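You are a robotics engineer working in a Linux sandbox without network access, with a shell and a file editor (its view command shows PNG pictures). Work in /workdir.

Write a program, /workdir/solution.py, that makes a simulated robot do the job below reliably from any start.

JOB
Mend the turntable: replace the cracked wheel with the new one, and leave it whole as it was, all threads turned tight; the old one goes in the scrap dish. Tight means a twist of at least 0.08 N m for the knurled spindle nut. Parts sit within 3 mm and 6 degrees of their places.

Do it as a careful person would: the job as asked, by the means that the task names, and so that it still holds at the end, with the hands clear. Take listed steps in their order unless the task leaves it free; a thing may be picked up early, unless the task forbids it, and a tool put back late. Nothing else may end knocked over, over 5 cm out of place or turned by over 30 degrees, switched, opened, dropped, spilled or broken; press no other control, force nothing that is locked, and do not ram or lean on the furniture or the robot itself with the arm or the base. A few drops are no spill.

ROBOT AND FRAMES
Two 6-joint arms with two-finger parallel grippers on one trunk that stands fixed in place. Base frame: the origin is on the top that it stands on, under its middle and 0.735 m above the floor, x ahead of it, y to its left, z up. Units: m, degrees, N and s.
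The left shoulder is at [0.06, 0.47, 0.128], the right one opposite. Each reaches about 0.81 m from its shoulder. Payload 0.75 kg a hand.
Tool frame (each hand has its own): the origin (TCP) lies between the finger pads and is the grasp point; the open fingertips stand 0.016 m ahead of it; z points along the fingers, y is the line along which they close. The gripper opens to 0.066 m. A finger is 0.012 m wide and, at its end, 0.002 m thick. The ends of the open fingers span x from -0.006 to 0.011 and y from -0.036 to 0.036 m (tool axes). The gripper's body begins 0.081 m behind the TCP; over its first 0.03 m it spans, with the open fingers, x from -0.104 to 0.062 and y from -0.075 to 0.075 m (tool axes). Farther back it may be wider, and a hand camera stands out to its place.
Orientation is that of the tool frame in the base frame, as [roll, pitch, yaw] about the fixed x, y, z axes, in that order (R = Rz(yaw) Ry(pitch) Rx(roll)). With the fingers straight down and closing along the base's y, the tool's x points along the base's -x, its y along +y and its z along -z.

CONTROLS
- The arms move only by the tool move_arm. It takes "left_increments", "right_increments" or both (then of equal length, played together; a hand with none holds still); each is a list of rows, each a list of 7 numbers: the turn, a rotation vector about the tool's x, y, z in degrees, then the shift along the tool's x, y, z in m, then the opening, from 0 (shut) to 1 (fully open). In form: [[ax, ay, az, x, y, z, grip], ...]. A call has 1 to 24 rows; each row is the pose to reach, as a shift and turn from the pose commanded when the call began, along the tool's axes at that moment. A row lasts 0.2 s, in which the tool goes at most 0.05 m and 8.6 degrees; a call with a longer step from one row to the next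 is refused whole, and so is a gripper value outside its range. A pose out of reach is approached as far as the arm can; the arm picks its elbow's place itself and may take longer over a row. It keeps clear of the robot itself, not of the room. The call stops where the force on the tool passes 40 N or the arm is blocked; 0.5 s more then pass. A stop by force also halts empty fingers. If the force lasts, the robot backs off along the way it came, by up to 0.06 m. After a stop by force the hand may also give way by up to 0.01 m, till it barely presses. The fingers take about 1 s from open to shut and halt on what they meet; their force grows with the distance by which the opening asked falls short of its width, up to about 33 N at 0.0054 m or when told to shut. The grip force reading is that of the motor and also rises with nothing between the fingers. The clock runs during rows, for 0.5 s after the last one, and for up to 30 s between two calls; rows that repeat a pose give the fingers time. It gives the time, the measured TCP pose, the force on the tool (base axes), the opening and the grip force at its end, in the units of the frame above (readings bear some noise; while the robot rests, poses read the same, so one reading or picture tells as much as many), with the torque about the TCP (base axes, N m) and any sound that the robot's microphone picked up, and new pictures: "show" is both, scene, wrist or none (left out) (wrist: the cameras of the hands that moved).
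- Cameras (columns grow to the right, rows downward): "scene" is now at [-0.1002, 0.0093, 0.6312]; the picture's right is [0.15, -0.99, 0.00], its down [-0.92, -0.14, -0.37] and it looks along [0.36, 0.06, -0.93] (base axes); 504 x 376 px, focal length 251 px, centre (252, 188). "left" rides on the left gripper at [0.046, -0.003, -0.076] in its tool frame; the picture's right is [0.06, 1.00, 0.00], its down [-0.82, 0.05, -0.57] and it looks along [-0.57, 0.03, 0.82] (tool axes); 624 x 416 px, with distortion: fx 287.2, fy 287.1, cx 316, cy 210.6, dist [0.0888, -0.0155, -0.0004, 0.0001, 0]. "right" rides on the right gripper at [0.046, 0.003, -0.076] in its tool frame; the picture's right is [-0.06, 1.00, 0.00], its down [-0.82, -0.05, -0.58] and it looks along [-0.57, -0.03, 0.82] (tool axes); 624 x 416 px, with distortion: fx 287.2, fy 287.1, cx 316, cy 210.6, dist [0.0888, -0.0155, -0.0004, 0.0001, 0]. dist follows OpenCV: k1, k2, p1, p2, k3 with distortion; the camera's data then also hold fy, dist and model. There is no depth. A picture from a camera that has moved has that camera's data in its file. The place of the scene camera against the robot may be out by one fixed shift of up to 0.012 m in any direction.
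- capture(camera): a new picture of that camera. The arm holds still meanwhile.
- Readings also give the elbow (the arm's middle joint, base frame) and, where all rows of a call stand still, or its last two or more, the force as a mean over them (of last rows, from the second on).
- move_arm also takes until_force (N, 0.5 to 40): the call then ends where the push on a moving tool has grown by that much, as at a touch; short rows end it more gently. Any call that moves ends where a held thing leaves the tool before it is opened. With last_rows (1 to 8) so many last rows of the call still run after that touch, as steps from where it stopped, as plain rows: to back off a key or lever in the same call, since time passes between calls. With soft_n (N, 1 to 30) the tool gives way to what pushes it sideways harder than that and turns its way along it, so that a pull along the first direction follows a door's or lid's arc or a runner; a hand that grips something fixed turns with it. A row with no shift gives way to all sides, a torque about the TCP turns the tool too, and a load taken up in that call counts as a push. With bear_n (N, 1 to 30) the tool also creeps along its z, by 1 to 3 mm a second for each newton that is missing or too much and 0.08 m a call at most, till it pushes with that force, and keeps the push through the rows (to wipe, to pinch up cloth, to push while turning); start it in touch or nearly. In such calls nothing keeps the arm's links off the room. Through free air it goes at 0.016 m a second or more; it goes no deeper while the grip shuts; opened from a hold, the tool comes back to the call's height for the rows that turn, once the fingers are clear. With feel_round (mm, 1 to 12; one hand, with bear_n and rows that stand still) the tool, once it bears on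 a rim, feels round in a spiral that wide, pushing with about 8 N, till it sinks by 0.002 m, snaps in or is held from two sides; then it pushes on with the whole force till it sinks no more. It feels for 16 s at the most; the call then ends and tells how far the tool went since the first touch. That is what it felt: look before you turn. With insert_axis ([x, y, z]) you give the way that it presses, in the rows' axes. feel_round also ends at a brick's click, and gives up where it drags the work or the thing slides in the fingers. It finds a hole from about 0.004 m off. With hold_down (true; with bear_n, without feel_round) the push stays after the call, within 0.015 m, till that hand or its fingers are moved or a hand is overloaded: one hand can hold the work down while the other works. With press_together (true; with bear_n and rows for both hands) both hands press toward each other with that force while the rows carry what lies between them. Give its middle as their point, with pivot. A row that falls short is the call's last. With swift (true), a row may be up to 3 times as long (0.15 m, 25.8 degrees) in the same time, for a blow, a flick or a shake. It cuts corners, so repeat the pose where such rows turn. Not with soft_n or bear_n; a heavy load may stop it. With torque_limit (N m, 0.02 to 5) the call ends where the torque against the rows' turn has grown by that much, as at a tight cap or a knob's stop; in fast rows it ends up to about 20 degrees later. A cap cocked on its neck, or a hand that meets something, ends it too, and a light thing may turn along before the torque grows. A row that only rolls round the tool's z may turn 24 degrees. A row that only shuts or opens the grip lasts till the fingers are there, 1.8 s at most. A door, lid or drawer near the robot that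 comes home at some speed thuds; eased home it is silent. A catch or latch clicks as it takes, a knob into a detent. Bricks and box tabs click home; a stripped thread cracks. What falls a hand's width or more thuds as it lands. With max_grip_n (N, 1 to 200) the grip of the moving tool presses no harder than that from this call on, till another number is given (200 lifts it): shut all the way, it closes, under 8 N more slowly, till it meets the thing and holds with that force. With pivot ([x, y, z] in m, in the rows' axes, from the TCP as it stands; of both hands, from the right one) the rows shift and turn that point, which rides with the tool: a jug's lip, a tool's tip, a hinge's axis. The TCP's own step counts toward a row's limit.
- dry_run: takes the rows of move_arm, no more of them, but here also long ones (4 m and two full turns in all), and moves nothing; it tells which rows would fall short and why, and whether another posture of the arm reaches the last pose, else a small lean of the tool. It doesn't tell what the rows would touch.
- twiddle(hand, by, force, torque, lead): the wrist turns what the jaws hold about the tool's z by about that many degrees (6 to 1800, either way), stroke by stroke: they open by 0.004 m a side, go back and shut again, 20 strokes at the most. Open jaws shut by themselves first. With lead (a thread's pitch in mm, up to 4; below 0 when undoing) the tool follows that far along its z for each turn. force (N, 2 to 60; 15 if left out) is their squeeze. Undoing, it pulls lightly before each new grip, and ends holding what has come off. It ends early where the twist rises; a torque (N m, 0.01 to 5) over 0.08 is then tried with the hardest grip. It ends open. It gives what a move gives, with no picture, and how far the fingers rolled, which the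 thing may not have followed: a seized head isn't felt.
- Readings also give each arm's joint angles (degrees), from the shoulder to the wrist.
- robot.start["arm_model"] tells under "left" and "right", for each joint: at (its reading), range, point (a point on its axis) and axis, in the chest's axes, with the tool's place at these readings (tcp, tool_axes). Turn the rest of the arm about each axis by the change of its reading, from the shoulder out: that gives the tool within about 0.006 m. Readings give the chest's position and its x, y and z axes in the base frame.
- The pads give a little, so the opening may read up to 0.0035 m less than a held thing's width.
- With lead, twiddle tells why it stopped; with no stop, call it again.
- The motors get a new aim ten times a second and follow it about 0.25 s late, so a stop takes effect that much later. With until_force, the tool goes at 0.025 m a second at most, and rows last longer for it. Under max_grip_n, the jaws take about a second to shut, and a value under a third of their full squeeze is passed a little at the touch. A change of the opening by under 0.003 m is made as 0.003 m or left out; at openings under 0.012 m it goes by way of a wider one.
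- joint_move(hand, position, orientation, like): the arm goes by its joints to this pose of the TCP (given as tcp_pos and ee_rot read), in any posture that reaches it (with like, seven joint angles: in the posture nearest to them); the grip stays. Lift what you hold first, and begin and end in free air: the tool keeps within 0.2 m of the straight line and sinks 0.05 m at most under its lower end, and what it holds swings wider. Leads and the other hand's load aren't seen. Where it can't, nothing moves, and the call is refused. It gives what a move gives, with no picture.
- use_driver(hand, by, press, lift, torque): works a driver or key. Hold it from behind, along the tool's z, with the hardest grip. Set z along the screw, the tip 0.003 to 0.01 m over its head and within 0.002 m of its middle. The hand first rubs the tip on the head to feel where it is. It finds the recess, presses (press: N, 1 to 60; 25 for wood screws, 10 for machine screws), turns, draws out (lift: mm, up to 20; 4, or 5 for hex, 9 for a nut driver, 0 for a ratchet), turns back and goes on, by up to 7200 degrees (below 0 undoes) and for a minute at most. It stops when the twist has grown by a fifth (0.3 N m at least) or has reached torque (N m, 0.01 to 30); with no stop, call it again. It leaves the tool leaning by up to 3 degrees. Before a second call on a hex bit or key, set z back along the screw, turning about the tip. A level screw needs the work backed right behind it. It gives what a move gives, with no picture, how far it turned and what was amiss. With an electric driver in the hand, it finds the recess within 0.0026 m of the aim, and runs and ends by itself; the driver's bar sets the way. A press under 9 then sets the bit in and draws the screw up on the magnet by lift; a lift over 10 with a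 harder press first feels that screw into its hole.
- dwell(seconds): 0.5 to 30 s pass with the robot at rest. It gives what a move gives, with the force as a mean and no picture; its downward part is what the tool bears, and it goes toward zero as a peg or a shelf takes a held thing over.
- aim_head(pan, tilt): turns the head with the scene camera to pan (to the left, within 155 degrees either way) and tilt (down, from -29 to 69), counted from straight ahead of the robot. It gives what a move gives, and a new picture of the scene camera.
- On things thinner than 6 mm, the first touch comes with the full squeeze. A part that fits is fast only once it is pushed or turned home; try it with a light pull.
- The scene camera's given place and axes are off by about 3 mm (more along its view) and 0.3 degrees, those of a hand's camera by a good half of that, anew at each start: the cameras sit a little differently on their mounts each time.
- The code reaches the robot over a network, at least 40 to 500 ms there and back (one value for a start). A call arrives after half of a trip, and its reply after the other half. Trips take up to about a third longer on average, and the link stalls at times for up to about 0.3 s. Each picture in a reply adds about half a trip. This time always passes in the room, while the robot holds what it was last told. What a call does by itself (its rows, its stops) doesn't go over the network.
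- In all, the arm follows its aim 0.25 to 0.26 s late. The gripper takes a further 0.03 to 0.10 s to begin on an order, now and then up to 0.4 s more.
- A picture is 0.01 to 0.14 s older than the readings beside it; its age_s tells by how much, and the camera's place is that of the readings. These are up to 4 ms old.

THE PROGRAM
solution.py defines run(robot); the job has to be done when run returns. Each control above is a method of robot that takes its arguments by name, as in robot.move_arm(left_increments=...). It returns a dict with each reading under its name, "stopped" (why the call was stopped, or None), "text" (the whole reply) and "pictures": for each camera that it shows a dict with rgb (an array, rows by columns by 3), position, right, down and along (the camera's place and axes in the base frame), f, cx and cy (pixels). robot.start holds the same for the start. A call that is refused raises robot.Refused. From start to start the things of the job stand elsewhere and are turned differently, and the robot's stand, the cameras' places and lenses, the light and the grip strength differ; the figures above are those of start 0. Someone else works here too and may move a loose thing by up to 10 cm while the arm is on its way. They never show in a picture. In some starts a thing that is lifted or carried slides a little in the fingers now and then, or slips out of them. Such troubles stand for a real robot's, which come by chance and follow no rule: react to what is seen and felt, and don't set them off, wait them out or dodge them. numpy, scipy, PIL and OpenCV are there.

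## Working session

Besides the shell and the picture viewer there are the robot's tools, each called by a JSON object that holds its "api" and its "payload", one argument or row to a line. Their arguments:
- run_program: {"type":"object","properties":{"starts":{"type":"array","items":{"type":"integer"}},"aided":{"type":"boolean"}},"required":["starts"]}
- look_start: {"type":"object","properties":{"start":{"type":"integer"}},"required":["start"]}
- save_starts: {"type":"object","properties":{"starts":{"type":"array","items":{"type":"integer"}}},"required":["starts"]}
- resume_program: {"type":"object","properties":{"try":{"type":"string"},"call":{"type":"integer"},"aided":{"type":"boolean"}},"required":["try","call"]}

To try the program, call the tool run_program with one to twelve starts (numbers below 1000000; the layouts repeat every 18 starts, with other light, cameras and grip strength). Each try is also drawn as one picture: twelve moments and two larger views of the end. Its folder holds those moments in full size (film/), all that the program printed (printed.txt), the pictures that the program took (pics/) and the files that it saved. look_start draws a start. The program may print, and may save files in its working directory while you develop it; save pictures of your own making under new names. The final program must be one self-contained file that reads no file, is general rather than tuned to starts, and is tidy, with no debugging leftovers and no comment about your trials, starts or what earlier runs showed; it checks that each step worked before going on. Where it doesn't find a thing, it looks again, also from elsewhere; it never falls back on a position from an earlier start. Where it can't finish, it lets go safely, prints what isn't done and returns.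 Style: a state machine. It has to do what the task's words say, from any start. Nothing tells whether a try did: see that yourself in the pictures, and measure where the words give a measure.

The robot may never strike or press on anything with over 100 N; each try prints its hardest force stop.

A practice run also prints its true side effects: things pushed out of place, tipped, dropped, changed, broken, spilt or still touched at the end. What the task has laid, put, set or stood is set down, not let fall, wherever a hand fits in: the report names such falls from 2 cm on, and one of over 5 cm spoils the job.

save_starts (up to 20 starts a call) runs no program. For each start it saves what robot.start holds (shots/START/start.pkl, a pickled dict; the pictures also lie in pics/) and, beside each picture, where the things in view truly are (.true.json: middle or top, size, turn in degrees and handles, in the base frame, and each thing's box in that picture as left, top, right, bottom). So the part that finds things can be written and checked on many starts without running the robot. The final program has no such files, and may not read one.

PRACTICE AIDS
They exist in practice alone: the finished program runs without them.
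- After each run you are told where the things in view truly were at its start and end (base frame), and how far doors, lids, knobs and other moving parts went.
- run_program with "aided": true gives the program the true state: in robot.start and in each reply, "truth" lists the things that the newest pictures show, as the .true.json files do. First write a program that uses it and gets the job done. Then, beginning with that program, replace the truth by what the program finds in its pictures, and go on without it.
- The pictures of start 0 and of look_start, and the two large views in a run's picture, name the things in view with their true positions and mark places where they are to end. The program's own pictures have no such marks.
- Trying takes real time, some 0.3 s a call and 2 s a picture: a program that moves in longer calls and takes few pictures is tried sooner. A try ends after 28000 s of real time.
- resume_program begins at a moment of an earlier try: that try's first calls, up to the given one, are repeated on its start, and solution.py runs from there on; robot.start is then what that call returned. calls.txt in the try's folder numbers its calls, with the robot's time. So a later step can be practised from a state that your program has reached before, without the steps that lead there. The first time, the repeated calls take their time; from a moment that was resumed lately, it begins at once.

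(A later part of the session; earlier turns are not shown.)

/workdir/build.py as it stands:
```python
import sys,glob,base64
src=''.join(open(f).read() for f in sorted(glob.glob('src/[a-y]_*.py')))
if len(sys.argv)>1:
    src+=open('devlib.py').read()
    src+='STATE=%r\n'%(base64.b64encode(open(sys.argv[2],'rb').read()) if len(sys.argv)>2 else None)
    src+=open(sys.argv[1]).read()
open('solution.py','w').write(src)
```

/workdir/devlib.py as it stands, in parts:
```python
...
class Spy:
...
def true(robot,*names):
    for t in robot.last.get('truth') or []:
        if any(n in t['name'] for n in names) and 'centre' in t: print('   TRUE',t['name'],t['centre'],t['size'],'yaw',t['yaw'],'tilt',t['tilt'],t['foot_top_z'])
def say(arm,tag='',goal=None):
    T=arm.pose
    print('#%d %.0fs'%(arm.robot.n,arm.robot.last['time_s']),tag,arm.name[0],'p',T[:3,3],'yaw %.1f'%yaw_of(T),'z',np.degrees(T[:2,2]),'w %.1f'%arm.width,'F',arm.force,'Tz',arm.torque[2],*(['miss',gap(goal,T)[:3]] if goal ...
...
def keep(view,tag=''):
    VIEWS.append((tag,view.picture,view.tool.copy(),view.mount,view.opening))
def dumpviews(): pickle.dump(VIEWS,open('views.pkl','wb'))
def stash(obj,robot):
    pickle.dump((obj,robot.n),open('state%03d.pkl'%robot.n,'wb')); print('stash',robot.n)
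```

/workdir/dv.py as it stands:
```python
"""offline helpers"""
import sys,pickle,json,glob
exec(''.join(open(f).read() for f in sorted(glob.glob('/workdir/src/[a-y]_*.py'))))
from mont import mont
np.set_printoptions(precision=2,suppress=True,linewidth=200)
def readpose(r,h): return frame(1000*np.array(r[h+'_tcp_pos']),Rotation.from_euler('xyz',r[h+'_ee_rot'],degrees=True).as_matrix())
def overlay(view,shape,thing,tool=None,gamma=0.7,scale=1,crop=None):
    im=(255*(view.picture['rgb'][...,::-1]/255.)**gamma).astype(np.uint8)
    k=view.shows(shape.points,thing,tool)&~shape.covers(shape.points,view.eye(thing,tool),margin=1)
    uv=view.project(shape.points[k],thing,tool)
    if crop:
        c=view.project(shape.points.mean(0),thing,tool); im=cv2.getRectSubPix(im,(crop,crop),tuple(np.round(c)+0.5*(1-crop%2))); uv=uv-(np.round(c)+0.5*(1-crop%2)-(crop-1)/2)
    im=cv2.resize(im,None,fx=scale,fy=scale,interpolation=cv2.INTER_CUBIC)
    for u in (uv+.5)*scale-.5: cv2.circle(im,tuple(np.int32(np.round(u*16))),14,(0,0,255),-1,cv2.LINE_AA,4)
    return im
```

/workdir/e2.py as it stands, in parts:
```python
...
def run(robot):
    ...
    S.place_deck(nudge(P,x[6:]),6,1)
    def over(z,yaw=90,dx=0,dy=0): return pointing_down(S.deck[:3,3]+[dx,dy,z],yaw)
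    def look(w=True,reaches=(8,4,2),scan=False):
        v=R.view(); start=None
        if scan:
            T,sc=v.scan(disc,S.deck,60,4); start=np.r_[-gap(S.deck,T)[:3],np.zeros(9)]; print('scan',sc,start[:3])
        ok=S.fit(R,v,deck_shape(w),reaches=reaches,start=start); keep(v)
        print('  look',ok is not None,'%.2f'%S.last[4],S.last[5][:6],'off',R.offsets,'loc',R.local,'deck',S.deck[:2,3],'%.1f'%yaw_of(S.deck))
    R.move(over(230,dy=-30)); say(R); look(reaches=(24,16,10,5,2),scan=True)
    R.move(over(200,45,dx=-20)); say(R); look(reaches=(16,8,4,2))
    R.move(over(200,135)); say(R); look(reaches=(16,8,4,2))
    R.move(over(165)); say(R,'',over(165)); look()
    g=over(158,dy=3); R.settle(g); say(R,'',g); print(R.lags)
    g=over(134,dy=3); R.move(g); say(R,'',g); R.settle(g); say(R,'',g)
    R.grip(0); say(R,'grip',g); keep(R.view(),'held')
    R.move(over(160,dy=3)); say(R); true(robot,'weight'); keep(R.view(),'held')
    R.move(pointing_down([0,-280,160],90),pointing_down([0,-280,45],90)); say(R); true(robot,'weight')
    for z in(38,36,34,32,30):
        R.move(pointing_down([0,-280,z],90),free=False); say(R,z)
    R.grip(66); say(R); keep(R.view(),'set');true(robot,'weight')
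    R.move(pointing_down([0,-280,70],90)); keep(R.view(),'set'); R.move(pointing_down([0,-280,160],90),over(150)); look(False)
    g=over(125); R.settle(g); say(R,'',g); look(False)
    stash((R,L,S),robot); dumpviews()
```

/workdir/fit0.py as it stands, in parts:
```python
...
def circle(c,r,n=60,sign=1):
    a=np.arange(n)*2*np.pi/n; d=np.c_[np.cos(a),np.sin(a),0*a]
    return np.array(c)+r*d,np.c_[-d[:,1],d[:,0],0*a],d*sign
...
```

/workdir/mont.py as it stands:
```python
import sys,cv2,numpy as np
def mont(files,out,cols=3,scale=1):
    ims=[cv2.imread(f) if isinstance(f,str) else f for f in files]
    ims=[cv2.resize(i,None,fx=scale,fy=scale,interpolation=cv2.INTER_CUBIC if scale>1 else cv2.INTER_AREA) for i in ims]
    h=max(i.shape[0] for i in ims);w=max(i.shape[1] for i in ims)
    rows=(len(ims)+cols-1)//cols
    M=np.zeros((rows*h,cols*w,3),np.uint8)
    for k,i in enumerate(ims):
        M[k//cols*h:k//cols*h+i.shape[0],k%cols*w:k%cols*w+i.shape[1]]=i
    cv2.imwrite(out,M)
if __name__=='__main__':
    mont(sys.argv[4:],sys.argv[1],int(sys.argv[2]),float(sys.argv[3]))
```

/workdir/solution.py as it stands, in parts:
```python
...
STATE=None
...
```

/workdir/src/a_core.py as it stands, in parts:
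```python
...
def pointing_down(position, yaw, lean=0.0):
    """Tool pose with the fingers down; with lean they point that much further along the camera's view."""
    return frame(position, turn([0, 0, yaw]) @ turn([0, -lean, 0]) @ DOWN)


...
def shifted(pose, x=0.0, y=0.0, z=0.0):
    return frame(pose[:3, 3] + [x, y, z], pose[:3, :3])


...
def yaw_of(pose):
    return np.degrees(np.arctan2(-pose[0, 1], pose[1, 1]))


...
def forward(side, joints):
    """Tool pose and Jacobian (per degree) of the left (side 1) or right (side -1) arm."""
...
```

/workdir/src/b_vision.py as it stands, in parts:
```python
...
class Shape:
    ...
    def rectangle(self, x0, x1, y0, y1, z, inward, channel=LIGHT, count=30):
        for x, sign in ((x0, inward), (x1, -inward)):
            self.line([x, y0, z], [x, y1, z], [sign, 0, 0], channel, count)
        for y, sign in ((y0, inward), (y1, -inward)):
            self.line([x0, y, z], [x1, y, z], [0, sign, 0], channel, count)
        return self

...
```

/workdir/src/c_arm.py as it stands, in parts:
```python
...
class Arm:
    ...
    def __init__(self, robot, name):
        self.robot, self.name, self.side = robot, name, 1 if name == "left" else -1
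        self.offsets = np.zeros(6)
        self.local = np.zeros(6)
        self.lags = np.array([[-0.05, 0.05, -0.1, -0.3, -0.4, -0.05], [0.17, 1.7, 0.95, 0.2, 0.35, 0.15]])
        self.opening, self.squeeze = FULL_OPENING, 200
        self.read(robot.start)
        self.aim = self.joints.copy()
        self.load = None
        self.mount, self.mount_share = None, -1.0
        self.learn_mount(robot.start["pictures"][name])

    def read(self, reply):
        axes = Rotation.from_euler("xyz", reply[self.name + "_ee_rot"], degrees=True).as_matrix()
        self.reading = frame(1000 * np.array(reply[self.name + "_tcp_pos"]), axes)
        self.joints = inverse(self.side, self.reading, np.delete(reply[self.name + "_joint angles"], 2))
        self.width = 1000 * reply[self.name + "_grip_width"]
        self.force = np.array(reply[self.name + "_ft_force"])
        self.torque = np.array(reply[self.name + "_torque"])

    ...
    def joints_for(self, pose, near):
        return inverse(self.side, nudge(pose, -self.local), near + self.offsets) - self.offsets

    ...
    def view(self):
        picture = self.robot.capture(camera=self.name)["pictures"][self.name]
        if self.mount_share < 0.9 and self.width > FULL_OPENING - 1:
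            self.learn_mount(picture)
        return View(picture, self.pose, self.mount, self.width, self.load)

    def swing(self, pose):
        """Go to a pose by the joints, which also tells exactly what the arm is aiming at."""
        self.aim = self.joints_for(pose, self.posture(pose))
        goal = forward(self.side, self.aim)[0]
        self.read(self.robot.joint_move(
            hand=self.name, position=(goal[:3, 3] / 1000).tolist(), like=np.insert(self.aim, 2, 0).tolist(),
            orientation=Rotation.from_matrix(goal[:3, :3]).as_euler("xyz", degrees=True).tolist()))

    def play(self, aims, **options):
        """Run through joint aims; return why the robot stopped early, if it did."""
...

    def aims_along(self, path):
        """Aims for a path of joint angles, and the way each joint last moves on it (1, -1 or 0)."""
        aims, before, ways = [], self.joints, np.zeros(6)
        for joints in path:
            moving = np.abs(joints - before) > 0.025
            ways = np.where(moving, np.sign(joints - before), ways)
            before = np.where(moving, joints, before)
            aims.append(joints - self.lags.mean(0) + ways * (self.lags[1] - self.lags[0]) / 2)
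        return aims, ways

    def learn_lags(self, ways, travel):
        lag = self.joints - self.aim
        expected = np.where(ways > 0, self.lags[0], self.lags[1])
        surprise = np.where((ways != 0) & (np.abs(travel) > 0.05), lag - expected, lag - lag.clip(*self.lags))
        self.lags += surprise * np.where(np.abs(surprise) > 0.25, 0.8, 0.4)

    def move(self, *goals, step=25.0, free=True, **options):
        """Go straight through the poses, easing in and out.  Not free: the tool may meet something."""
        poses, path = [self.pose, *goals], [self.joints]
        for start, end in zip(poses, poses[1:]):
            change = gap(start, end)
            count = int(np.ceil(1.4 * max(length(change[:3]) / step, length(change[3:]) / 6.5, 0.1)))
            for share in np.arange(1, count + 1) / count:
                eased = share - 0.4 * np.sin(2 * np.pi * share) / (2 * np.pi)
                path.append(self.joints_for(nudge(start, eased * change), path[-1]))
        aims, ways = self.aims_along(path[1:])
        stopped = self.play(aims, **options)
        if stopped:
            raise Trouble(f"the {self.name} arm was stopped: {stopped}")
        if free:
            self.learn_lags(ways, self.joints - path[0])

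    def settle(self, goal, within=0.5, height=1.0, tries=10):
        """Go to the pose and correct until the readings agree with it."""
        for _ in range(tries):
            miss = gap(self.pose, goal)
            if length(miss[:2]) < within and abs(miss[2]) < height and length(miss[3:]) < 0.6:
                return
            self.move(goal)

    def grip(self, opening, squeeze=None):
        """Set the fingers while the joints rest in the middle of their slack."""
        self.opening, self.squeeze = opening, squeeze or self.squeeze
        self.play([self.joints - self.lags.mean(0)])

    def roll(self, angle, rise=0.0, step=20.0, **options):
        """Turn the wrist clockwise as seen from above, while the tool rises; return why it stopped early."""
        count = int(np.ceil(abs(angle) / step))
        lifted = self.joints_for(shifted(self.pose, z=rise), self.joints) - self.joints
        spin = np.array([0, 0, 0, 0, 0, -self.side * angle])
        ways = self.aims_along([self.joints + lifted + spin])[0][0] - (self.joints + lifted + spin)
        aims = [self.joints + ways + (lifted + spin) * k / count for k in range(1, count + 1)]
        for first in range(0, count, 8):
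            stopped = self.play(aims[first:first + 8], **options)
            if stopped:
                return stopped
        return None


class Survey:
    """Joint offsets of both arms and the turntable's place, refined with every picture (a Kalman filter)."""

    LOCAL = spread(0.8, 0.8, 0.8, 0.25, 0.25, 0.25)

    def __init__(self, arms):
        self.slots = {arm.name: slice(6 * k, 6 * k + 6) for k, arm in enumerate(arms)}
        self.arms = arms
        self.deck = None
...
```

{"api": "run_program", "payload": {
  "starts": [0,4],
  "aided": true
}}

```text
start 0: the program ran to its end; ended at 147 s after 102 calls; force stops 0; side effects: none; picture: runs/014_start0/film.png
truly, at the start (base frame, m): turntable middle [0.194, -0.124, 0.054], turned 102.0 degrees; new wheel middle [0.25, 0.163, 0.017], turned 80.0 degrees; platter middle [0.201, -0.158, 0.08], turned 102.0 degrees; record weight middle [0.201, -0.158, 0.117], turned 102.0 degrees; turntable scrap top [0.0, 0.194, 0.004], turned 73.0 degrees; spares tray middle [0.222, 0.203, 0.006], turned 80.0 degrees
truly, at the end (base frame, m): turntable middle [0.194, -0.124, 0.054], turned 102.0 degrees; new wheel middle [0.25, 0.163, 0.017], turned 80.0 degrees; platter middle [0.201, -0.158, 0.08], turned 102.0 degrees; record weight middle [0.201, -0.158, 0.117], turned 102.0 degrees; turntable scrap top [0.0, 0.194, 0.004], turned 73.0 degrees; spares tray middle [0.222, 0.203, 0.006], turned 80.0 degrees; scrap dish middle [0.0, 0.194, 0.011], turned 73.0 degrees
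right [[ 0.44 -0.41  0.12 -0.35 -0.41  0.49]
 [ 0.66  1.24  1.17  0.15  0.34  0.69]]
left [[ 0.1  -0.1  -0.09 -0.36 -0.31  0.21]
 [ 0.32  1.55  0.96  0.14  0.44  0.41]]

start 4: the program ran to its end; ended at 135 s after 102 calls; force stops 0; side effects: none; picture: runs/014_start4/film.png
truly, at the start (base frame, m): turntable middle [0.189, -0.1, 0.054], turned 89.0 degrees; new wheel middle [0.257, 0.21, 0.017], turned 94.0 degrees; platter middle [0.188, -0.135, 0.08], turned 89.0 degrees; record weight middle [0.188, -0.135, 0.117], turned 89.0 degrees; turntable scrap top [0.016, 0.174, 0.004], turned 121.0 degrees; spares tray middle [0.22, 0.243, 0.006], turned 94.0 degrees; scrap dish middle [0.016, 0.174, 0.011], turned 121.0 degrees
truly, at the end (base frame, m): turntable middle [0.189, -0.1, 0.054], turned 89.0 degrees; new wheel middle [0.257, 0.21, 0.017], turned 94.0 degrees; platter middle [0.188, -0.135, 0.08], turned 89.0 degrees; record weight middle [0.188, -0.135, 0.117], turned 89.0 degrees; turntable scrap top [0.016, 0.174, 0.004], turned 121.0 degrees; spares tray middle [0.22, 0.243, 0.006], turned 94.0 degrees; scrap dish middle [0.016, 0.174, 0.011], turned 121.0 degrees
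right [[-0.06 -0.2  -0.07 -0.52 -0.33  0.08]
 [ 0.16  1.45  0.98 -0.02  0.42  0.28]]
left [[ 0.11 -0.28 -0.08  0.02 -0.2   0.07]
 [ 0.33  1.37  0.97  0.52  0.55  0.27]]
```

```bash
cd /workdir && cat > t6.py <<'E'
from dv import *
import matplotlib; matplotlib.use('Agg'); import matplotlib.pyplot as plt
fig,ax=plt.subplots(4,6,figsize=(15,9))
for i,run in enumerate(('014_start0','014_start4')):
    D=pickle.load(open(f'runs/{run}/lag.pkl','rb')); E=[];Tq=[];d=[]
    for sd,q0,q,aim,F,T,k,lags in D:
        J=forward(sd,q)[1]; J=np.vstack([np.degrees(J[:3])/1000,J[3:]]); E.append(q-aim); Tq.append(J.T@np.r_[F,T]); d.append(q-q0)
    E,Tq,d=map(np.array,(E,Tq,d))
    for j in range(6):
        ax[2*i,j].scatter(range(len(E)),E[:,j],c=np.sign(d[:,j])*(abs(d[:,j])>.05),cmap='brg',s=10); ax[2*i+1,j].scatter(E[:,j],Tq[:,j],c=np.arange(len(E))//10,cmap='tab10',s=10)
plt.tight_layout(); plt.savefig('v/a.png',dpi=80)
E
python3 t6.py
```

```text
Traceback (most recent call last):
  File "/workdir/t6.py", line 2, in <module>
    import matplotlib; matplotlib.use('Agg'); import matplotlib.pyplot as plt
    ^^^^^^^^^^^^^^^^^
ModuleNotFoundError: No module named 'matplotlib'
```

View /workdir/v/a.png

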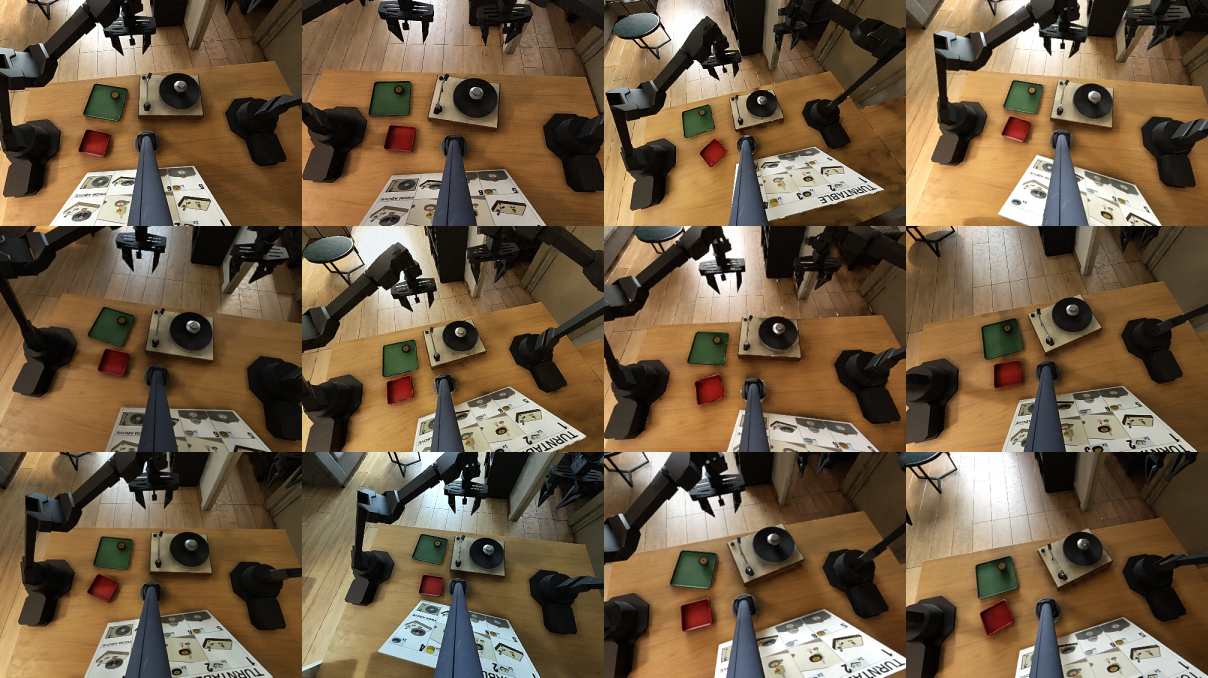

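```bash
cd /workdir && rm v/a.png; cat >> dv.py <<'E'
PAL=[(0,0,220),(0,150,0),(220,0,0),(0,160,220),(180,0,180),(160,160,0),(0,0,0),(120,120,120),(0,80,140),(140,80,0)]
def plot(x,y,c=0,title='',w=230,h=170):
    x,y=np.asarray(x,float),np.asarray(y,float); im=np.full((h,w,3),255,np.uint8); c=np.broadcast_to(c,len(x))
    for a,b,k in zip(x,y,c): cv2.circle(im,(int(8+(a-x.min())/(np.ptp(x)+1e-9)*(w-16)),int(h-16-(b-y.min())/(np.ptp(y)+1e-9)*(h-32))),2,PAL[int(k)%10],-1)
    cv2.putText(im,'%s y %.2f..%.2f'%(title,y.min(),y.max()),(2,11),0,.4,(0,0,0)); cv2.putText(im,'x %.2f..%.2f'%(x.min(),x.max()),(2,h-3),0,.4,(0,0,0)); cv2.rectangle(im,(0,0),(w-1,h-1),(0,0,0)); return im
E
cat > t6.py <<'E'
from dv import *
ims=[]
for i,run in enumerate(('014_start0','014_start4')):
    D=pickle.load(open(f'runs/{run}/lag.pkl','rb')); E=[];Tq=[];d=[]
    for sd,q0,q,aim,F,T,k,lags in D:
        J=forward(sd,q)[1]; J=np.vstack([np.degrees(J[:3])/1000,J[3:]]); E.append(q-aim); Tq.append(J.T@np.r_[F,T]); d.append(q-q0)
    E,Tq,d=map(np.array,(E,Tq,d))
    ims+=[plot(range(len(E)),E[:,j],1+np.sign(d[:,j])*(abs(d[:,j])>.05),f'e{j}') for j in range(6)]+[plot(E[:,j],Tq[:,j],np.arange(len(E))//10,'tau') for j in range(6)]
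mont(ims,'v/a.png',6,1)
E
python3 t6.py
```

```text
(no output)
```

View /workdir/v/a.png

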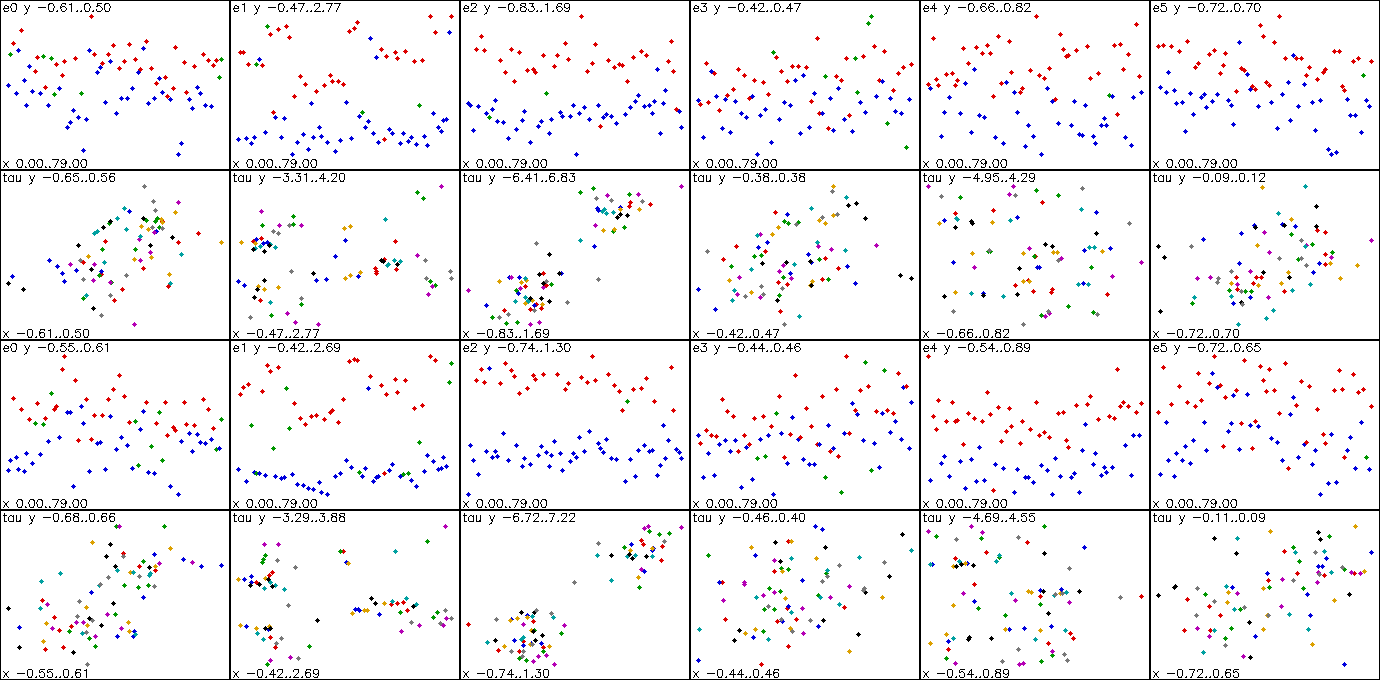

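```bash
cd /workdir && cat > t6.py <<'E'
from dv import *
for run in('014_start0','014_start4'):
  D=pickle.load(open(f'runs/{run}/lag.pkl','rb'))
  for side in(-1,1):
    d=[x for x in D if x[0]==side]; Q=np.array([x[2] for x in d]); E=Q-[x[3] for x in d]; M=Q-[x[1] for x in d]; P=np.array([forward(side,q)[0][:3,3] for q in Q]); r=np.hypot(P[:,0]-60,P[:,1]-470*side)/500
    res=np.full(E.shape,np.nan); print(run,side)
    for j in range(6):
        k=abs(M[:,j])>.15; s=np.sign(M[:,j]); A=np.c_[s>0,s<0,(s>0)*(r-.75),(s<0)*(r-.75)] if j in(1,2) else np.c_[s>0,s<0]*1.
        c=np.linalg.lstsq(A[k],E[k,j],rcond=None)[0]; res[k,j]=(E[:,j]-A@c)[k]; kk=np.array([x[6] for x in d])
        print('  ',j,c,'sd %.2f'%np.nanstd(res[:,j]),'by k: first %.2f mid %.2f small %.2f'%tuple(np.sqrt(np.nanmean(res[m,j]**2)) for m in(kk==0,(kk>0)&(kk<7),kk>6)),'ac %.2f'%(np.nanmean(res[1:,j]*res[:-1,j])/np.nanvar(res[:,j])))
    k=~np.isnan(res).any(1); X=np.array([forward(side,q)[1]@e for q,e in zip(Q[k],res[k])]); print('   cart',k.sum(),X.std(0))
D=pickle.load(open(f'runs/014_start0/lag.pkl','rb'))
for x in D[10:22]: print(x[6],x[2]-x[1],x[2]-x[3],x[4])
E
python3 t6.py
```

```text
014_start0 -1
   0 [-0.13  0.17] sd 0.17 by k: first 0.20 mid 0.16 small 0.19 ac 0.38
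   1 [0.07 1.99 0.6  2.42] sd 0.23 by k: first 0.33 mid 0.17 small 0.29 ac -0.02
   2 [-0.2   0.95  0.    0.17] sd 0.25 by k: first 0.37 mid 0.24 small 0.21 ac 0.22
   3 [-0.15  0.02] sd 0.13 by k: first 0.09 mid 0.13 small 0.14 ac 0.01
   4 [-0.23  0.28] sd 0.23 by k: first 0.31 mid 0.22 small 0.23 ac 0.04
   5 [-0.15  0.26] sd 0.20 by k: first 0.32 mid 0.18 small 0.18 ac -0.07
   cart 30 [0.87 0.75 0.83 0.17 0.15 0.14]
014_start0 1
   0 [-0.2   0.09] sd 0.17 by k: first 0.26 mid 0.17 small 0.05 ac 0.14
   1 [-0.    2.    0.57  2.78] sd 0.44 by k: first 0.25 mid 0.52 small 0.19 ac -0.33
   2 [ 0.01  0.78  0.11 -0.55] sd 0.27 by k: first 0.40 mid 0.23 small 0.31 ac 0.10
   3 [-0.09  0.13] sd 0.08 by k: first 0.00 mid 0.08 small 0.08 ac -0.00
   4 [-0.3   0.35] sd 0.21 by k: first 0.36 mid 0.15 small 0.24 ac -0.15
   5 [-0.31  0.17] sd 0.21 by k: first 0.36 mid 0.20 small 0.15 ac -0.02
   cart 12 [0.58 0.7  3.39 0.45 0.28 0.14]
014_start4 -1
   0 [-0.15  0.24] sd 0.18 by k: first 0.20 mid 0.18 small 0.14 ac 0.44
   1 [-0.01  2.13  0.56  2.18] sd 0.14 by k: first 0.17 mid 0.13 small 0.18 ac 0.33
   2 [-0.14  0.99  0.28  0.15] sd 0.16 by k: first 0.28 mid 0.15 small 0.11 ac -0.06
   3 [-0.17  0.  ] sd 0.13 by k: first 0.14 mid 0.14 small 0.11 ac 0.28
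   4 [-0.32  0.24] sd 0.16 by k: first 0.30 mid 0.14 small 0.13 ac -0.14
   5 [-0.14  0.27] sd 0.26 by k: first 0.30 mid 0.27 small 0.20 ac 0.28
   cart 22 [0.74 0.47 0.85 0.14 0.11 0.17]
014_start4 1
   0 [-0.2   0.09] sd 0.16 by k: first 0.27 mid 0.14 small 0.13 ac 0.23
   1 [0.1  2.21 0.89 2.41] sd 0.15 by k: first 0.12 mid 0.15 small 0.18 ac 0.24
   2 [-0.17  0.81  0.14  0.06] sd 0.20 by k: first 0.20 mid 0.20 small 0.21 ac 0.12
   3 [-0.06  0.16] sd 0.15 by k: first 0.07 mid 0.16 small 0.15 ac -0.39
   4 [-0.2   0.32] sd 0.19 by k: first 0.26 mid 0.18 small 0.17 ac 0.24
   5 [-0.33  0.16] sd 0.26 by k: first 0.40 mid 0.23 small 0.24 ac 0.06
   cart 12 [1.04 0.68 0.87 0.2  0.15 0.13]
0 [-0.23  0.81  5.8   0.49 -7.71  0.37] [ 0.05  0.04  0.15 -0.07  0.08 -0.5 ] [1.6 3.2 7.3]
1 [-0.81 -0.01  1.18 -0.78 -0.22 -2.58] [ 0.17  2.51 -0.24 -0.05  0.13  0.44] [ 9.2 20.4  5.1]
2 [ 2.2  -0.83 -0.42  0.59  1.2   1.28] [-0.12  2.34  0.88 -0.28 -0.23 -0.1 ] [-0.4 -1.1 -8.6]
3 [-0.05 -0.07  1.99 -0.3  -2.49  3.96] [ 0.18  0.5  -0.25 -0.    0.47 -0.32] [2.6 6.9 6.4]
4 [-2.    1.57 -5.72  0.47  4.36 -3.51] [-0.07  0.38  0.65 -0.08  0.09  0.17] [ -8.8 -19.7  -9.2]
5 [ 0.66 -4.67  8.78 -0.58 -4.51 -1.03] [-0.22  2.44 -0.55  0.12  0.31  0.21] [ 9.5 18.1  5.5]
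6 [-0.01  1.6  -2.35  0.31  0.79  0.07] [ 0.16 -0.09  1.07 -0.16 -0.43 -0.14] [ -8.5 -17.2  -7.6]
7 [ 0.04  1.64 -1.71 -0.3   0.92  1.15] [-0.14  0.37  0.5   0.08  0.24 -0.11] [ -7.9 -18.4  -7.6]
8 [-0.13 -0.14  0.82  0.32 -0.87  2.45] [ 0.11  2.52 -0.38 -0.18  0.49 -0.25] [ 9.2 20.9  5.9]
9 [ 0.23 -0.42 -0.32 -0.42  0.65 -4.56] [-0.09  2.25  1.01 -0.06 -0.24  0.3 ] [-1.2 -1.2 -9.6]
0 [ -1.01   6.08  22.59   1.11 -27.97   0.93] [ 0.02 -0.47 -0.22 -0.05  0.42 -0.18] [-2.   1.3  6.5]
1 [-0.8  -1.29  0.84 -0.85  0.71 -0.3 ] [ 0.13  0.87 -0.05  0.05 -0.27  0.35] [-1.7 12.5  0.1]
```

```bash
cd /workdir && python3 - <<'E'
s=open('src/c_arm.py').read()
s=s.replace('''        self.lags = np.array([[-0.05, 0.05, -0.1, -0.3, -0.4, -0.05], [0.17, 1.7, 0.95, 0.2, 0.35, 0.15]])
''','''        self.trim = np.zeros(6)
''')
a=s.index('    def aims_along'); b=s.index('    def move(')
s=s[:a]+'''    def lag(self, joints, ways):
        """How far the joints trail their aims after moving up (1) or down (-1); 0 is the middle of the slack."""
        x, y = forward(self.side, joints)[0][:2, 3]
        reach = np.hypot(x - 60, y - 470 * self.side) / 500 - 0.75
        middle = np.array([0, 1.05 + 1.5 * reach, 0.38, 0, 0, 0])
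        slack = np.array([0.16, 1.0 + 0.9 * reach, 0.51, 0.1, 0.28, 0.22])
        return middle + self.trim - ways * slack

    def aims_along(self, path):
        """Aims for a path of joint angles, and the way each joint last moves on it."""
        aims, before, ways = [], self.joints, np.zeros(6)
        for joints in path:
            moving = np.abs(joints - before) > 0.04
            ways = np.where(moving, np.sign(joints - before), ways)
            before = np.where(moving, joints, before)
            aims.append(joints - self.lag(joints, ways))
        return aims, ways

    def learn_lag(self, ways, travel):
        lag = self.joints - self.aim
        slack = self.lag(self.joints, np.ones(6)), self.lag(self.joints, -np.ones(6))
        surprise = lag - np.where(ways * travel > 0.05, self.lag(self.joints, ways), lag.clip(*slack))
        self.trim += surprise * np.clip(np.abs(surprise), 0.2, 0.7)

'''+s[b:]
s=s.replace('self.learn_lags(','self.learn_lag(').replace('self.play([self.joints - self.lags.mean(0)])','self.play([self.joints - self.lag(self.joints, 0)])')
a=s.index('    def roll('); b=s.index('class Survey')
s=s[:a]+'''    def roll(self, angle, rise=0.0, step=20.0, **options):
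        """Turn the wrist clockwise as seen from above, while the tool rises; return why it stopped early."""
        count = int(np.ceil(abs(angle) / step))
        change = self.joints_for(shifted(self.pose, z=rise), self.joints) - self.joints
        change[5] -= self.side * angle
        first = self.joints - self.lag(self.joints, np.sign(change) * (np.abs(change) > 0.04))
        return self.play([first + change * k / count for k in range(count + 1)], **options)


'''+s[b:]
open('src/c_arm.py','w').write(s)
s=open('e2.py').read()
s=s.replace("    R.move(over(230,dy=-30)); say(R);","    L.swing(pointing_down([300,400,250],-90)); R.swing(pointing_down([280,-300,250],90))\n    R.move(over(230,dy=-30)); say(R);")
s=s.replace("print(R.lags)","print(R.trim); R.grip(66); say(R,'centre',g); R.grip(50); say(R,'centre',g)")
s=s.replace("for z in(38,36,34,32,30):","for z in(38,36,34.5):").replace("over(134,dy=3)","over(135,dy=3)")
open('e2.py','w').write(s)
E
python3 build.py e2.py
```

```text
(no output)
```

{"api": "run_program", "payload": {
  "starts": [0],
  "aided": true
}}

```text
start 0: the program crashed; ended at 49 s after 36 calls; force stops 0; side effects: none; picture: runs/015_start0/film.png
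truly, at the start (base frame, m): turntable middle [0.194, -0.124, 0.054], turned 102.0 degrees; new wheel middle [0.25, 0.163, 0.017], turned 80.0 degrees; platter middle [0.201, -0.158, 0.08], turned 102.0 degrees; record weight middle [0.201, -0.158, 0.117], turned 102.0 degrees; turntable scrap top [0.0, 0.194, 0.004], turned 73.0 degrees; spares tray middle [0.222, 0.203, 0.006], turned 80.0 degrees
truly, at the end (base frame, m): turntable middle [0.194, -0.124, 0.054], turned 102.0 degrees; new wheel middle [0.25, 0.163, 0.017], turned 80.0 degrees; platter middle [0.201, -0.158, 0.08], turned 102.0 degrees; record weight middle [-0.002, -0.282, 0.017], turned 102.0 degrees; knurled spindle nut middle [0.201, -0.158, 0.106], turned 102.0 degrees; turntable scrap top [0.0, 0.194, 0.004], turned 73.0 degrees; spares tray middle [0.222, 0.203, 0.006], turned 80.0 degrees; turntable leaflet middle [-0.192, -0.088, 0.133], turned 93.0 degrees; scrap dish middle [0.0, 0.194, 0.011], turned 73.0 degrees
6  0.77]
#17 25s centre r p [ 201.02 -151.57  158.85] yaw 90.1 z [ 0.21 -0.16] w 50.0 F [ 1.5  1.3 -1.8] Tz 0.02 miss [ 0.75 -0.46  0.85]
#18 26s  r p [ 200.92 -151.14  135.8 ] yaw 90.0 z [0.24 0.12] w 50.0 F [1.  3.4 7.5] Tz 0.03 miss [ 0.65 -0.04  0.8 ]
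#19 27s  r p [ 200.72 -151.05  135.3 ] yaw 90.0 z [0.24 0.12] w 50.0 F [-2.  -4.3  1. ] Tz 0.11 miss [0.45 0.06 0.3 ]
#20 28s grip r p [ 200.32 -151.54  135.99] yaw 90.0 z [ 0.04 -0.08] w 28.8 F [1.9 3.9 2. ] Tz -0.05 miss [ 0.05 -0.43  0.99]
#22 30s  r p [ 200.62 -151.77  159.46] yaw 90.1 z [ 0.11 -0.16] w 28.8 F [  0.8  -1.8 -11.1] Tz 0.01
   TRUE record weight [0.201, -0.158, 0.141] [0.052, 0.052, 0.034] yaw 102.0 tilt 0 [0.123, 0.158]
#24 35s  r p [  -1.1  -279.65   44.15] yaw 89.9 z [-0.03  0.14] w 28.8 F [1.2 2.  6.5] Tz -0.02
   TRUE record weight [-0.003, -0.282, 0.025] [0.052, 0.052, 0.034] yaw 101.0 tilt 0 [0.008, 0.042]
#25 36s 38 r p [   0.32 -280.38   38.46] yaw 89.8 z [0.01 0.15] w 28.8 F [-1.8  1.3  6.4] Tz -0.12
#26 37s 36 r p [   0.04 -280.31   36.66] yaw 90.1 z [0.11 0.16] w 28.8 F [ 0.1  1.7 10.9] Tz -0.06
#27 38s 34.5 r p [  -0.05 -279.89   36.57] yaw 90.4 z [0.02 0.27] w 28.8 F [ 1.5 -1.2 20.3] Tz 0.06
#28 39s  r p [   0.34 -281.59   35.83] yaw 90.3 z [ 0.13 -0.33] w 65.7 F [-2.9  3.  -4.4] Tz 0.02
   TRUE record weight [-0.002, -0.282, 0.017] [0.052, 0.052, 0.034] yaw 102.0 tilt 0 [0.0, 0.034]
  look True 0.80 [ 0.83  0.09  0.47  0.01 -0.04  0.11] off [ 0.4  -0.11  0.13  1.81 -1.28  0.44] loc [ 0.64 -0.11 -0.17 -0.03  0.07  0.02] deck [ 200.3  -154.38] 101.7
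#35 49s  r p [ 200.46 -154.57  124.87] yaw 90.0 z [-0.1  -0.08] w 65.7 F [ -6.7 -12.8  -4.6] Tz 0.1 miss [ 0.16 -0.19 -0.13]
  look True 0.82 [-0.79  0.01 -0.24 -0.01  0.03  0.01] off [ 0.44 -0.09  0.14  1.81 -1.28  0.49] loc [ 0.12 -0.2  -0.31 -0.03  0.09  0.03] deck [ 200.23 -154.24] 101.7
Traceback (most recent call last):
  File "solution.py", line 569, in run
    stash((R,L,S),robot); dumpviews()
    ~~~~~^^^^^^^^^^^^^^^
  File "solution.py", line 530, in stash
    pickle.dump((obj,robot.n),open('state%03d.pkl'%robot.n,'wb')); print('stash',robot.n)
    ~~~~~~~~~~~^^^^^^^^^^^^^^^^^^^^^^^^^^^^^^^^^^^^^^^^^^^^^^^^^^
_pickle.PicklingError: Can't pickle <class '<run_path>.Arm'>: import of module '<run_path>' failed
```

```bash
cd /workdir && sed -n 7,14p runs/015_start0/printed.txt | cut -c1-170; python3 - <<'E'
s=open('devlib.py').read()
s=s.replace("def stash(obj,robot):\n","def module():\n    import types; m=types.ModuleType(__name__); m.__dict__.update(globals()); sys.modules[__name__]=m\ndef unstash(robot):\n    module(); obj,n=pickle.loads(base64.b64decode(STATE)); return obj,Spy(robot,n)\ndef stash(obj,robot):\n    module()\n")
open('devlib.py','w').write(s)
s=open('e2.py').read()
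s=s.replace("    stash((R,L,S),robot); dumpviews()\n","""    stash((R,L,S),robot)
    R.grip(32)
    for k in range(6):
        R.roll(np.clip(150-R.joints[5],1,400)); say(R,'back'); true(robot,'nut')
        top=[t for t in robot.last['truth'] if 'nut' in t['name']][0]['foot_top_z'][1]*1000
        g=over(top+6.5,yaw_of(R.pose)); R.settle(g); say(R,'',g)
        R.grip(0); say(R,'grip',g)
        print(R.roll(-300,0.8)); say(R,'rolled',g); keep(R.view(),'rolled'); true(robot,'nut','platter')
        R.grip(32); say(R,'open',g); stash((R,L,S),robot)
    dumpviews()
""")
open('e2.py','w').write(s)
E
python3 build.py e2.py
```

```text
  look True 0.97 [ 2.5  -0.24  0.23 -0.12 -0.16  0.27] off [ 0.39 -0.12  0.14  1.75 -1.26  0.38] loc [ 0.78  0.09 -0.07 -0.12 -0.04  0.1 ] deck [ 200.38 -154.69] 101.7
#9 18s  r p [ 201.09 -153.77  163.93] yaw 90.3 z [0.2  0.03] w 65.9 F [1.1 1.3 4.7] Tz 0.05 miss [ 0.71  0.92 -1.07]
  look True 0.93 [-1.14 -0.08 -0.64  0.11  0.19 -0.25] off [ 0.44 -0.08  0.13  1.82 -1.29  0.5 ] loc [ 0.06 -0.36 -0.47 -0.03  0.09 -0.08] deck [ 200.27 -154.11] 101.7
#15 23s  r p [ 200.12 -151.57  158.67] yaw 90.0 z [ 0.   -0.07] w 65.9 F [-3.6 -6.8 -7.9] Tz -0.08 miss [-0.14 -0.46  0.67]
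[-0.03  0.07  0.    0.02  0.07  0.  ]
#16 24s centre r p [ 200.12 -151.57  158.77] yaw 90.0 z [ 0.   -0.07] w 65.9 F [ 1.6  4.8 -0.5] Tz -0.02 miss [-0.14 -0.46  0.77]
#17 25s centre r p [ 201.02 -151.57  158.85] yaw 90.1 z [ 0.21 -0.16] w 50.0 F [ 1.5  1.3 -1.8] Tz 0.02 miss [ 0.75 -0.46  0.85]
#18 26s  r p [ 200.92 -151.14  135.8 ] yaw 90.0 z [0.24 0.12] w 50.0 F [1.  3.4 7.5] Tz 0.03 miss [ 0.65 -0.04  0.8 ]
```

{"api": "run_program", "payload": {
  "starts": [0],
  "aided": true
}}

```text
start 0: the program ran to its end; ended at 131 s after 84 calls; force stops 0; side effects: none; picture: runs/016_start0/film.png
truly, at the start (base frame, m): turntable middle [0.194, -0.124, 0.054], turned 102.0 degrees; new wheel middle [0.25, 0.163, 0.017], turned 80.0 degrees; platter middle [0.201, -0.158, 0.08], turned 102.0 degrees; record weight middle [0.201, -0.158, 0.117], turned 102.0 degrees; turntable scrap top [0.0, 0.194, 0.004], turned 73.0 degrees; spares tray middle [0.222, 0.203, 0.006], turned 80.0 degrees
truly, at the end (base frame, m): turntable middle [0.193, -0.124, 0.054], turned 102.0 degrees; new wheel middle [0.25, 0.163, 0.017], turned 80.0 degrees; platter middle [0.2, -0.158, 0.08], turned 102.0 degrees; record weight middle [-0.003, -0.282, 0.017], turned 102.0 degrees; knurled spindle nut middle [0.2, -0.158, 0.111], turned 103.0 degrees; turntable scrap top [0.0, 0.194, 0.004], turned 73.0 degrees; spares tray middle [0.222, 0.203, 0.006], turned 80.0 degrees; turntable leaflet middle [-0.192, -0.088, 0.133], turned 93.0 degrees; scrap dish middle [0.0, 0.194, 0.011], turned 73.0 degrees
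z -0.04 miss [ 0.09 -0.22  0.12]
#61 95s grip r p [ 201.37 -155.61  121.53] yaw -83.6 z [-0.19 -0.08] w 20.8 F [-2.2 -7.4  0.6] Tz 0.01 miss [-0.4  -0.11  0.03]
None
#62 99s rolled r p [ 201.66 -156.1   122.41] yaw -144.0 z [-0.12 -0.23] w 20.8 F [ -1.2  -1.6 -11. ] Tz -0.01 miss [-0.11 -0.61  0.91]
   TRUE platter [0.201, -0.158, 0.08] [0.176, 0.176, 0.04] yaw 102.0 tilt 0 [0.06, 0.1]
   TRUE knurled spindle nut [0.201, -0.158, 0.11] [0.022, 0.022, 0.012] yaw -138.0 tilt 0 [0.104, 0.116]
#64 100s open r p [ 201.64 -155.12  123.21] yaw -144.0 z [ 0.04 -0.12] w 31.7 F [ 1.3  1.8 -0.4] Tz 0.02 miss [-0.13  0.38  1.71]
stash 64
#65 104s back r p [ 201.13 -154.92  123.31] yaw -83.4 z [ 0.02 -0.16] w 31.7 F [-1.  -2.5 -3.3] Tz 0.03
   TRUE knurled spindle nut [0.201, -0.158, 0.11] [0.022, 0.022, 0.012] yaw -138.0 tilt 0 [0.104, 0.116]
#69 108s  r p [ 201.68 -155.71  121.84] yaw -83.4 z [-0.09  0.03] w 31.7 F [ 3.8 10.1  2.4] Tz -0.03 miss [-0.1  -0.21 -0.66]
#70 109s grip r p [ 201.38 -156.11  121.43] yaw -83.4 z [-0.18 -0.08] w 20.8 F [-0.8 -1.9  0.5] Tz 0.02 miss [-0.4  -0.61 -1.07]
None
#71 113s rolled r p [ 201.57 -156.2   122.32] yaw -143.9 z [-0.17 -0.15] w 20.8 F [ 1.2  2.  -5.4] Tz -0.02 miss [-0.2  -0.71 -0.18]
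   TRUE platter [0.201, -0.158, 0.08] [0.176, 0.176, 0.04] yaw 102.0 tilt 0 [0.06, 0.1]
   TRUE knurled spindle nut [0.201, -0.158, 0.111] [0.022, 0.022, 0.012] yaw 163.0 tilt 0 [0.105, 0.117]
#73 114s open r p [ 201.28 -156.3   122.33] yaw -143.7 z [-0.22 -0.07] w 31.7 F [-1.4 -2.7 -3.1] Tz 0.05 miss [-0.5  -0.81 -0.17]
stash 73
#74 119s back r p [ 200.87 -156.2   122.24] yaw -83.8 z [-0.29 -0.09] w 31.7 F [ 0.8  1.7 -1. ] Tz 0.05
   TRUE knurled spindle nut [0.201, -0.158, 0.111] [0.022, 0.022, 0.012] yaw 163.0 tilt 0 [0.105, 0.117]
#80 124s  r p [ 201.47 -155.4   123.55] yaw -83.7 z [-0.11  0.13] w 31.7 F [ 6.3 13.5  0.3] Tz -0.02 miss [-0.3   0.09  0.05]
#81 125s grip r p [ 201.37 -155.8   123.75] yaw -83.6 z [-0.11  0.13] w 20.8 F [-1.9 -1.9 -0.5] Tz 0.01 miss [-0.4  -0.31  0.24]
None
#82 129s rolled r p [ 201.56 -156.3   124.52] yaw -144.0 z [-0.1  -0.09] w 20.8 F [ -0.6   0.7 -11. ] Tz 0.0 miss [-0.22 -0.8   1.02]
   TRUE platter [0.2, -0.158, 0.08] [0.176, 0.176, 0.04] yaw 102.0 tilt 0 [0.06, 0.1]
   TRUE knurled spindle nut [0.201, -0.158, 0.111] [0.022, 0.022, 0.012] yaw 103.0 tilt 0 [0.105, 0.117]
#84 131s open r p [ 201.35 -156.4   124.72] yaw -143.8 z [-0.09 -0.09] w 31.7 F [-1.6 -1.5 -1.9] Tz 0.06 miss [-0.42 -0.91  1.22]
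stash 84
```

```bash
cd /workdir; grep -E "rolled|TRUE knurled|look" runs/016_start0/printed.txt | cut -c1-150 | tail -22; ls runs/016_start0
```

```text
  look True 0.96 [ 1.44 -1.17  0.2  -0.05  0.08  0.36] off [ 0.08 -0.23  0.25  1.89 -1.19 -0.27] loc [ 0.57 -0.39 -0.1  -0.04 -0.01  0.01] deck [ 201.
  look True 0.94 [-0.03  0.62 -0.87 -0.02  0.05 -0.16] off [ 0.09 -0.08  0.13  1.9  -1.2  -0.21] loc [ 0.36 -0.44 -0.66 -0.05  0.02 -0.11] deck [ 201.
  look True 0.81 [ 0.12  0.01  0.68  0.11 -0.04  0.17] off [ 0.09 -0.17  0.19  1.9  -1.21 -0.23] loc [ 0.6  -0.17 -0.22  0.03  0.    0.04] deck [ 201.
  look True 0.82 [-0.33 -0.17 -0.22 -0.01 -0.13 -0.01] off [ 0.12 -0.16  0.2   1.88 -1.23 -0.2 ] loc [ 0.3  -0.38 -0.36  0.02 -0.11  0.02] deck [ 201.
   TRUE knurled spindle nut [0.201, -0.158, 0.106] [0.022, 0.022, 0.012] yaw 102.0 tilt 0 [0.1, 0.112]
#45 64s rolled r p [ 201.6  -156.04  118.24] yaw -144.5 z [0.16 0.21] w 20.8 F [-1.2 -3.2 -8.1] Tz 0.0 miss [-0.18 -0.54 -0.26]
   TRUE knurled spindle nut [0.201, -0.158, 0.107] [0.022, 0.022, 0.012] yaw 42.0 tilt 0 [0.101, 0.113]
   TRUE knurled spindle nut [0.201, -0.158, 0.107] [0.022, 0.022, 0.012] yaw 42.0 tilt 0 [0.101, 0.113]
#50 75s rolled r p [ 202.39 -155.64  119.33] yaw -144.0 z [0.39 0.25] w 20.8 F [ 1.9  0.4 -6.3] Tz -0.03 miss [ 0.61 -0.14 -0.17]
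   TRUE knurled spindle nut [0.201, -0.158, 0.108] [0.022, 0.022, 0.012] yaw -18.0 tilt 0 [0.102, 0.114]
   TRUE knurled spindle nut [0.201, -0.158, 0.108] [0.022, 0.022, 0.012] yaw -18.0 tilt 0 [0.102, 0.114]
#56 86s rolled r p [ 201.76 -155.92  121.51] yaw -143.3 z [ 0.07 -0.1 ] w 20.8 F [ 0.5  0.3 -7.5] Tz 0.01 miss [-0.01 -0.43  1.01]
   TRUE knurled spindle nut [0.201, -0.158, 0.109] [0.022, 0.022, 0.012] yaw -78.0 tilt 0 [0.103, 0.115]
   TRUE knurled spindle nut [0.201, -0.158, 0.109] [0.022, 0.022, 0.012] yaw -78.0 tilt 0 [0.103, 0.115]
#62 99s rolled r p [ 201.66 -156.1   122.41] yaw -144.0 z [-0.12 -0.23] w 20.8 F [ -1.2  -1.6 -11. ] Tz -0.01 miss [-0.11 -0.61  0.91]
   TRUE knurled spindle nut [0.201, -0.158, 0.11] [0.022, 0.022, 0.012] yaw -138.0 tilt 0 [0.104, 0.116]
   TRUE knurled spindle nut [0.201, -0.158, 0.11] [0.022, 0.022, 0.012] yaw -138.0 tilt 0 [0.104, 0.116]
#71 113s rolled r p [ 201.57 -156.2   122.32] yaw -143.9 z [-0.17 -0.15] w 20.8 F [ 1.2  2.  -5.4] Tz -0.02 miss [-0.2  -0.71 -0.18]
   TRUE knurled spindle nut [0.201, -0.158, 0.111] [0.022, 0.022, 0.012] yaw 163.0 tilt 0 [0.105, 0.117]
   TRUE knurled spindle nut [0.201, -0.158, 0.111] [0.022, 0.022, 0.012] yaw 163.0 tilt 0 [0.105, 0.117]
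#82 129s rolled r p [ 201.56 -156.3   124.52] yaw -144.0 z [-0.1  -0.09] w 20.8 F [ -0.6   0.7 -11. ] Tz 0.0 miss [-0.22 -0.8   1.02]
   TRUE knurled spindle nut [0.201, -0.158, 0.111] [0.022, 0.022, 0.012] yaw 103.0 tilt 0 [0.105, 0.117]
calls.txt
film
film.png
pics
printed.txt
solution.py
state040.pkl
state047.pkl
state052.pkl
state058.pkl
state064.pkl
state073.pkl
state084.pkl
views.pkl
```

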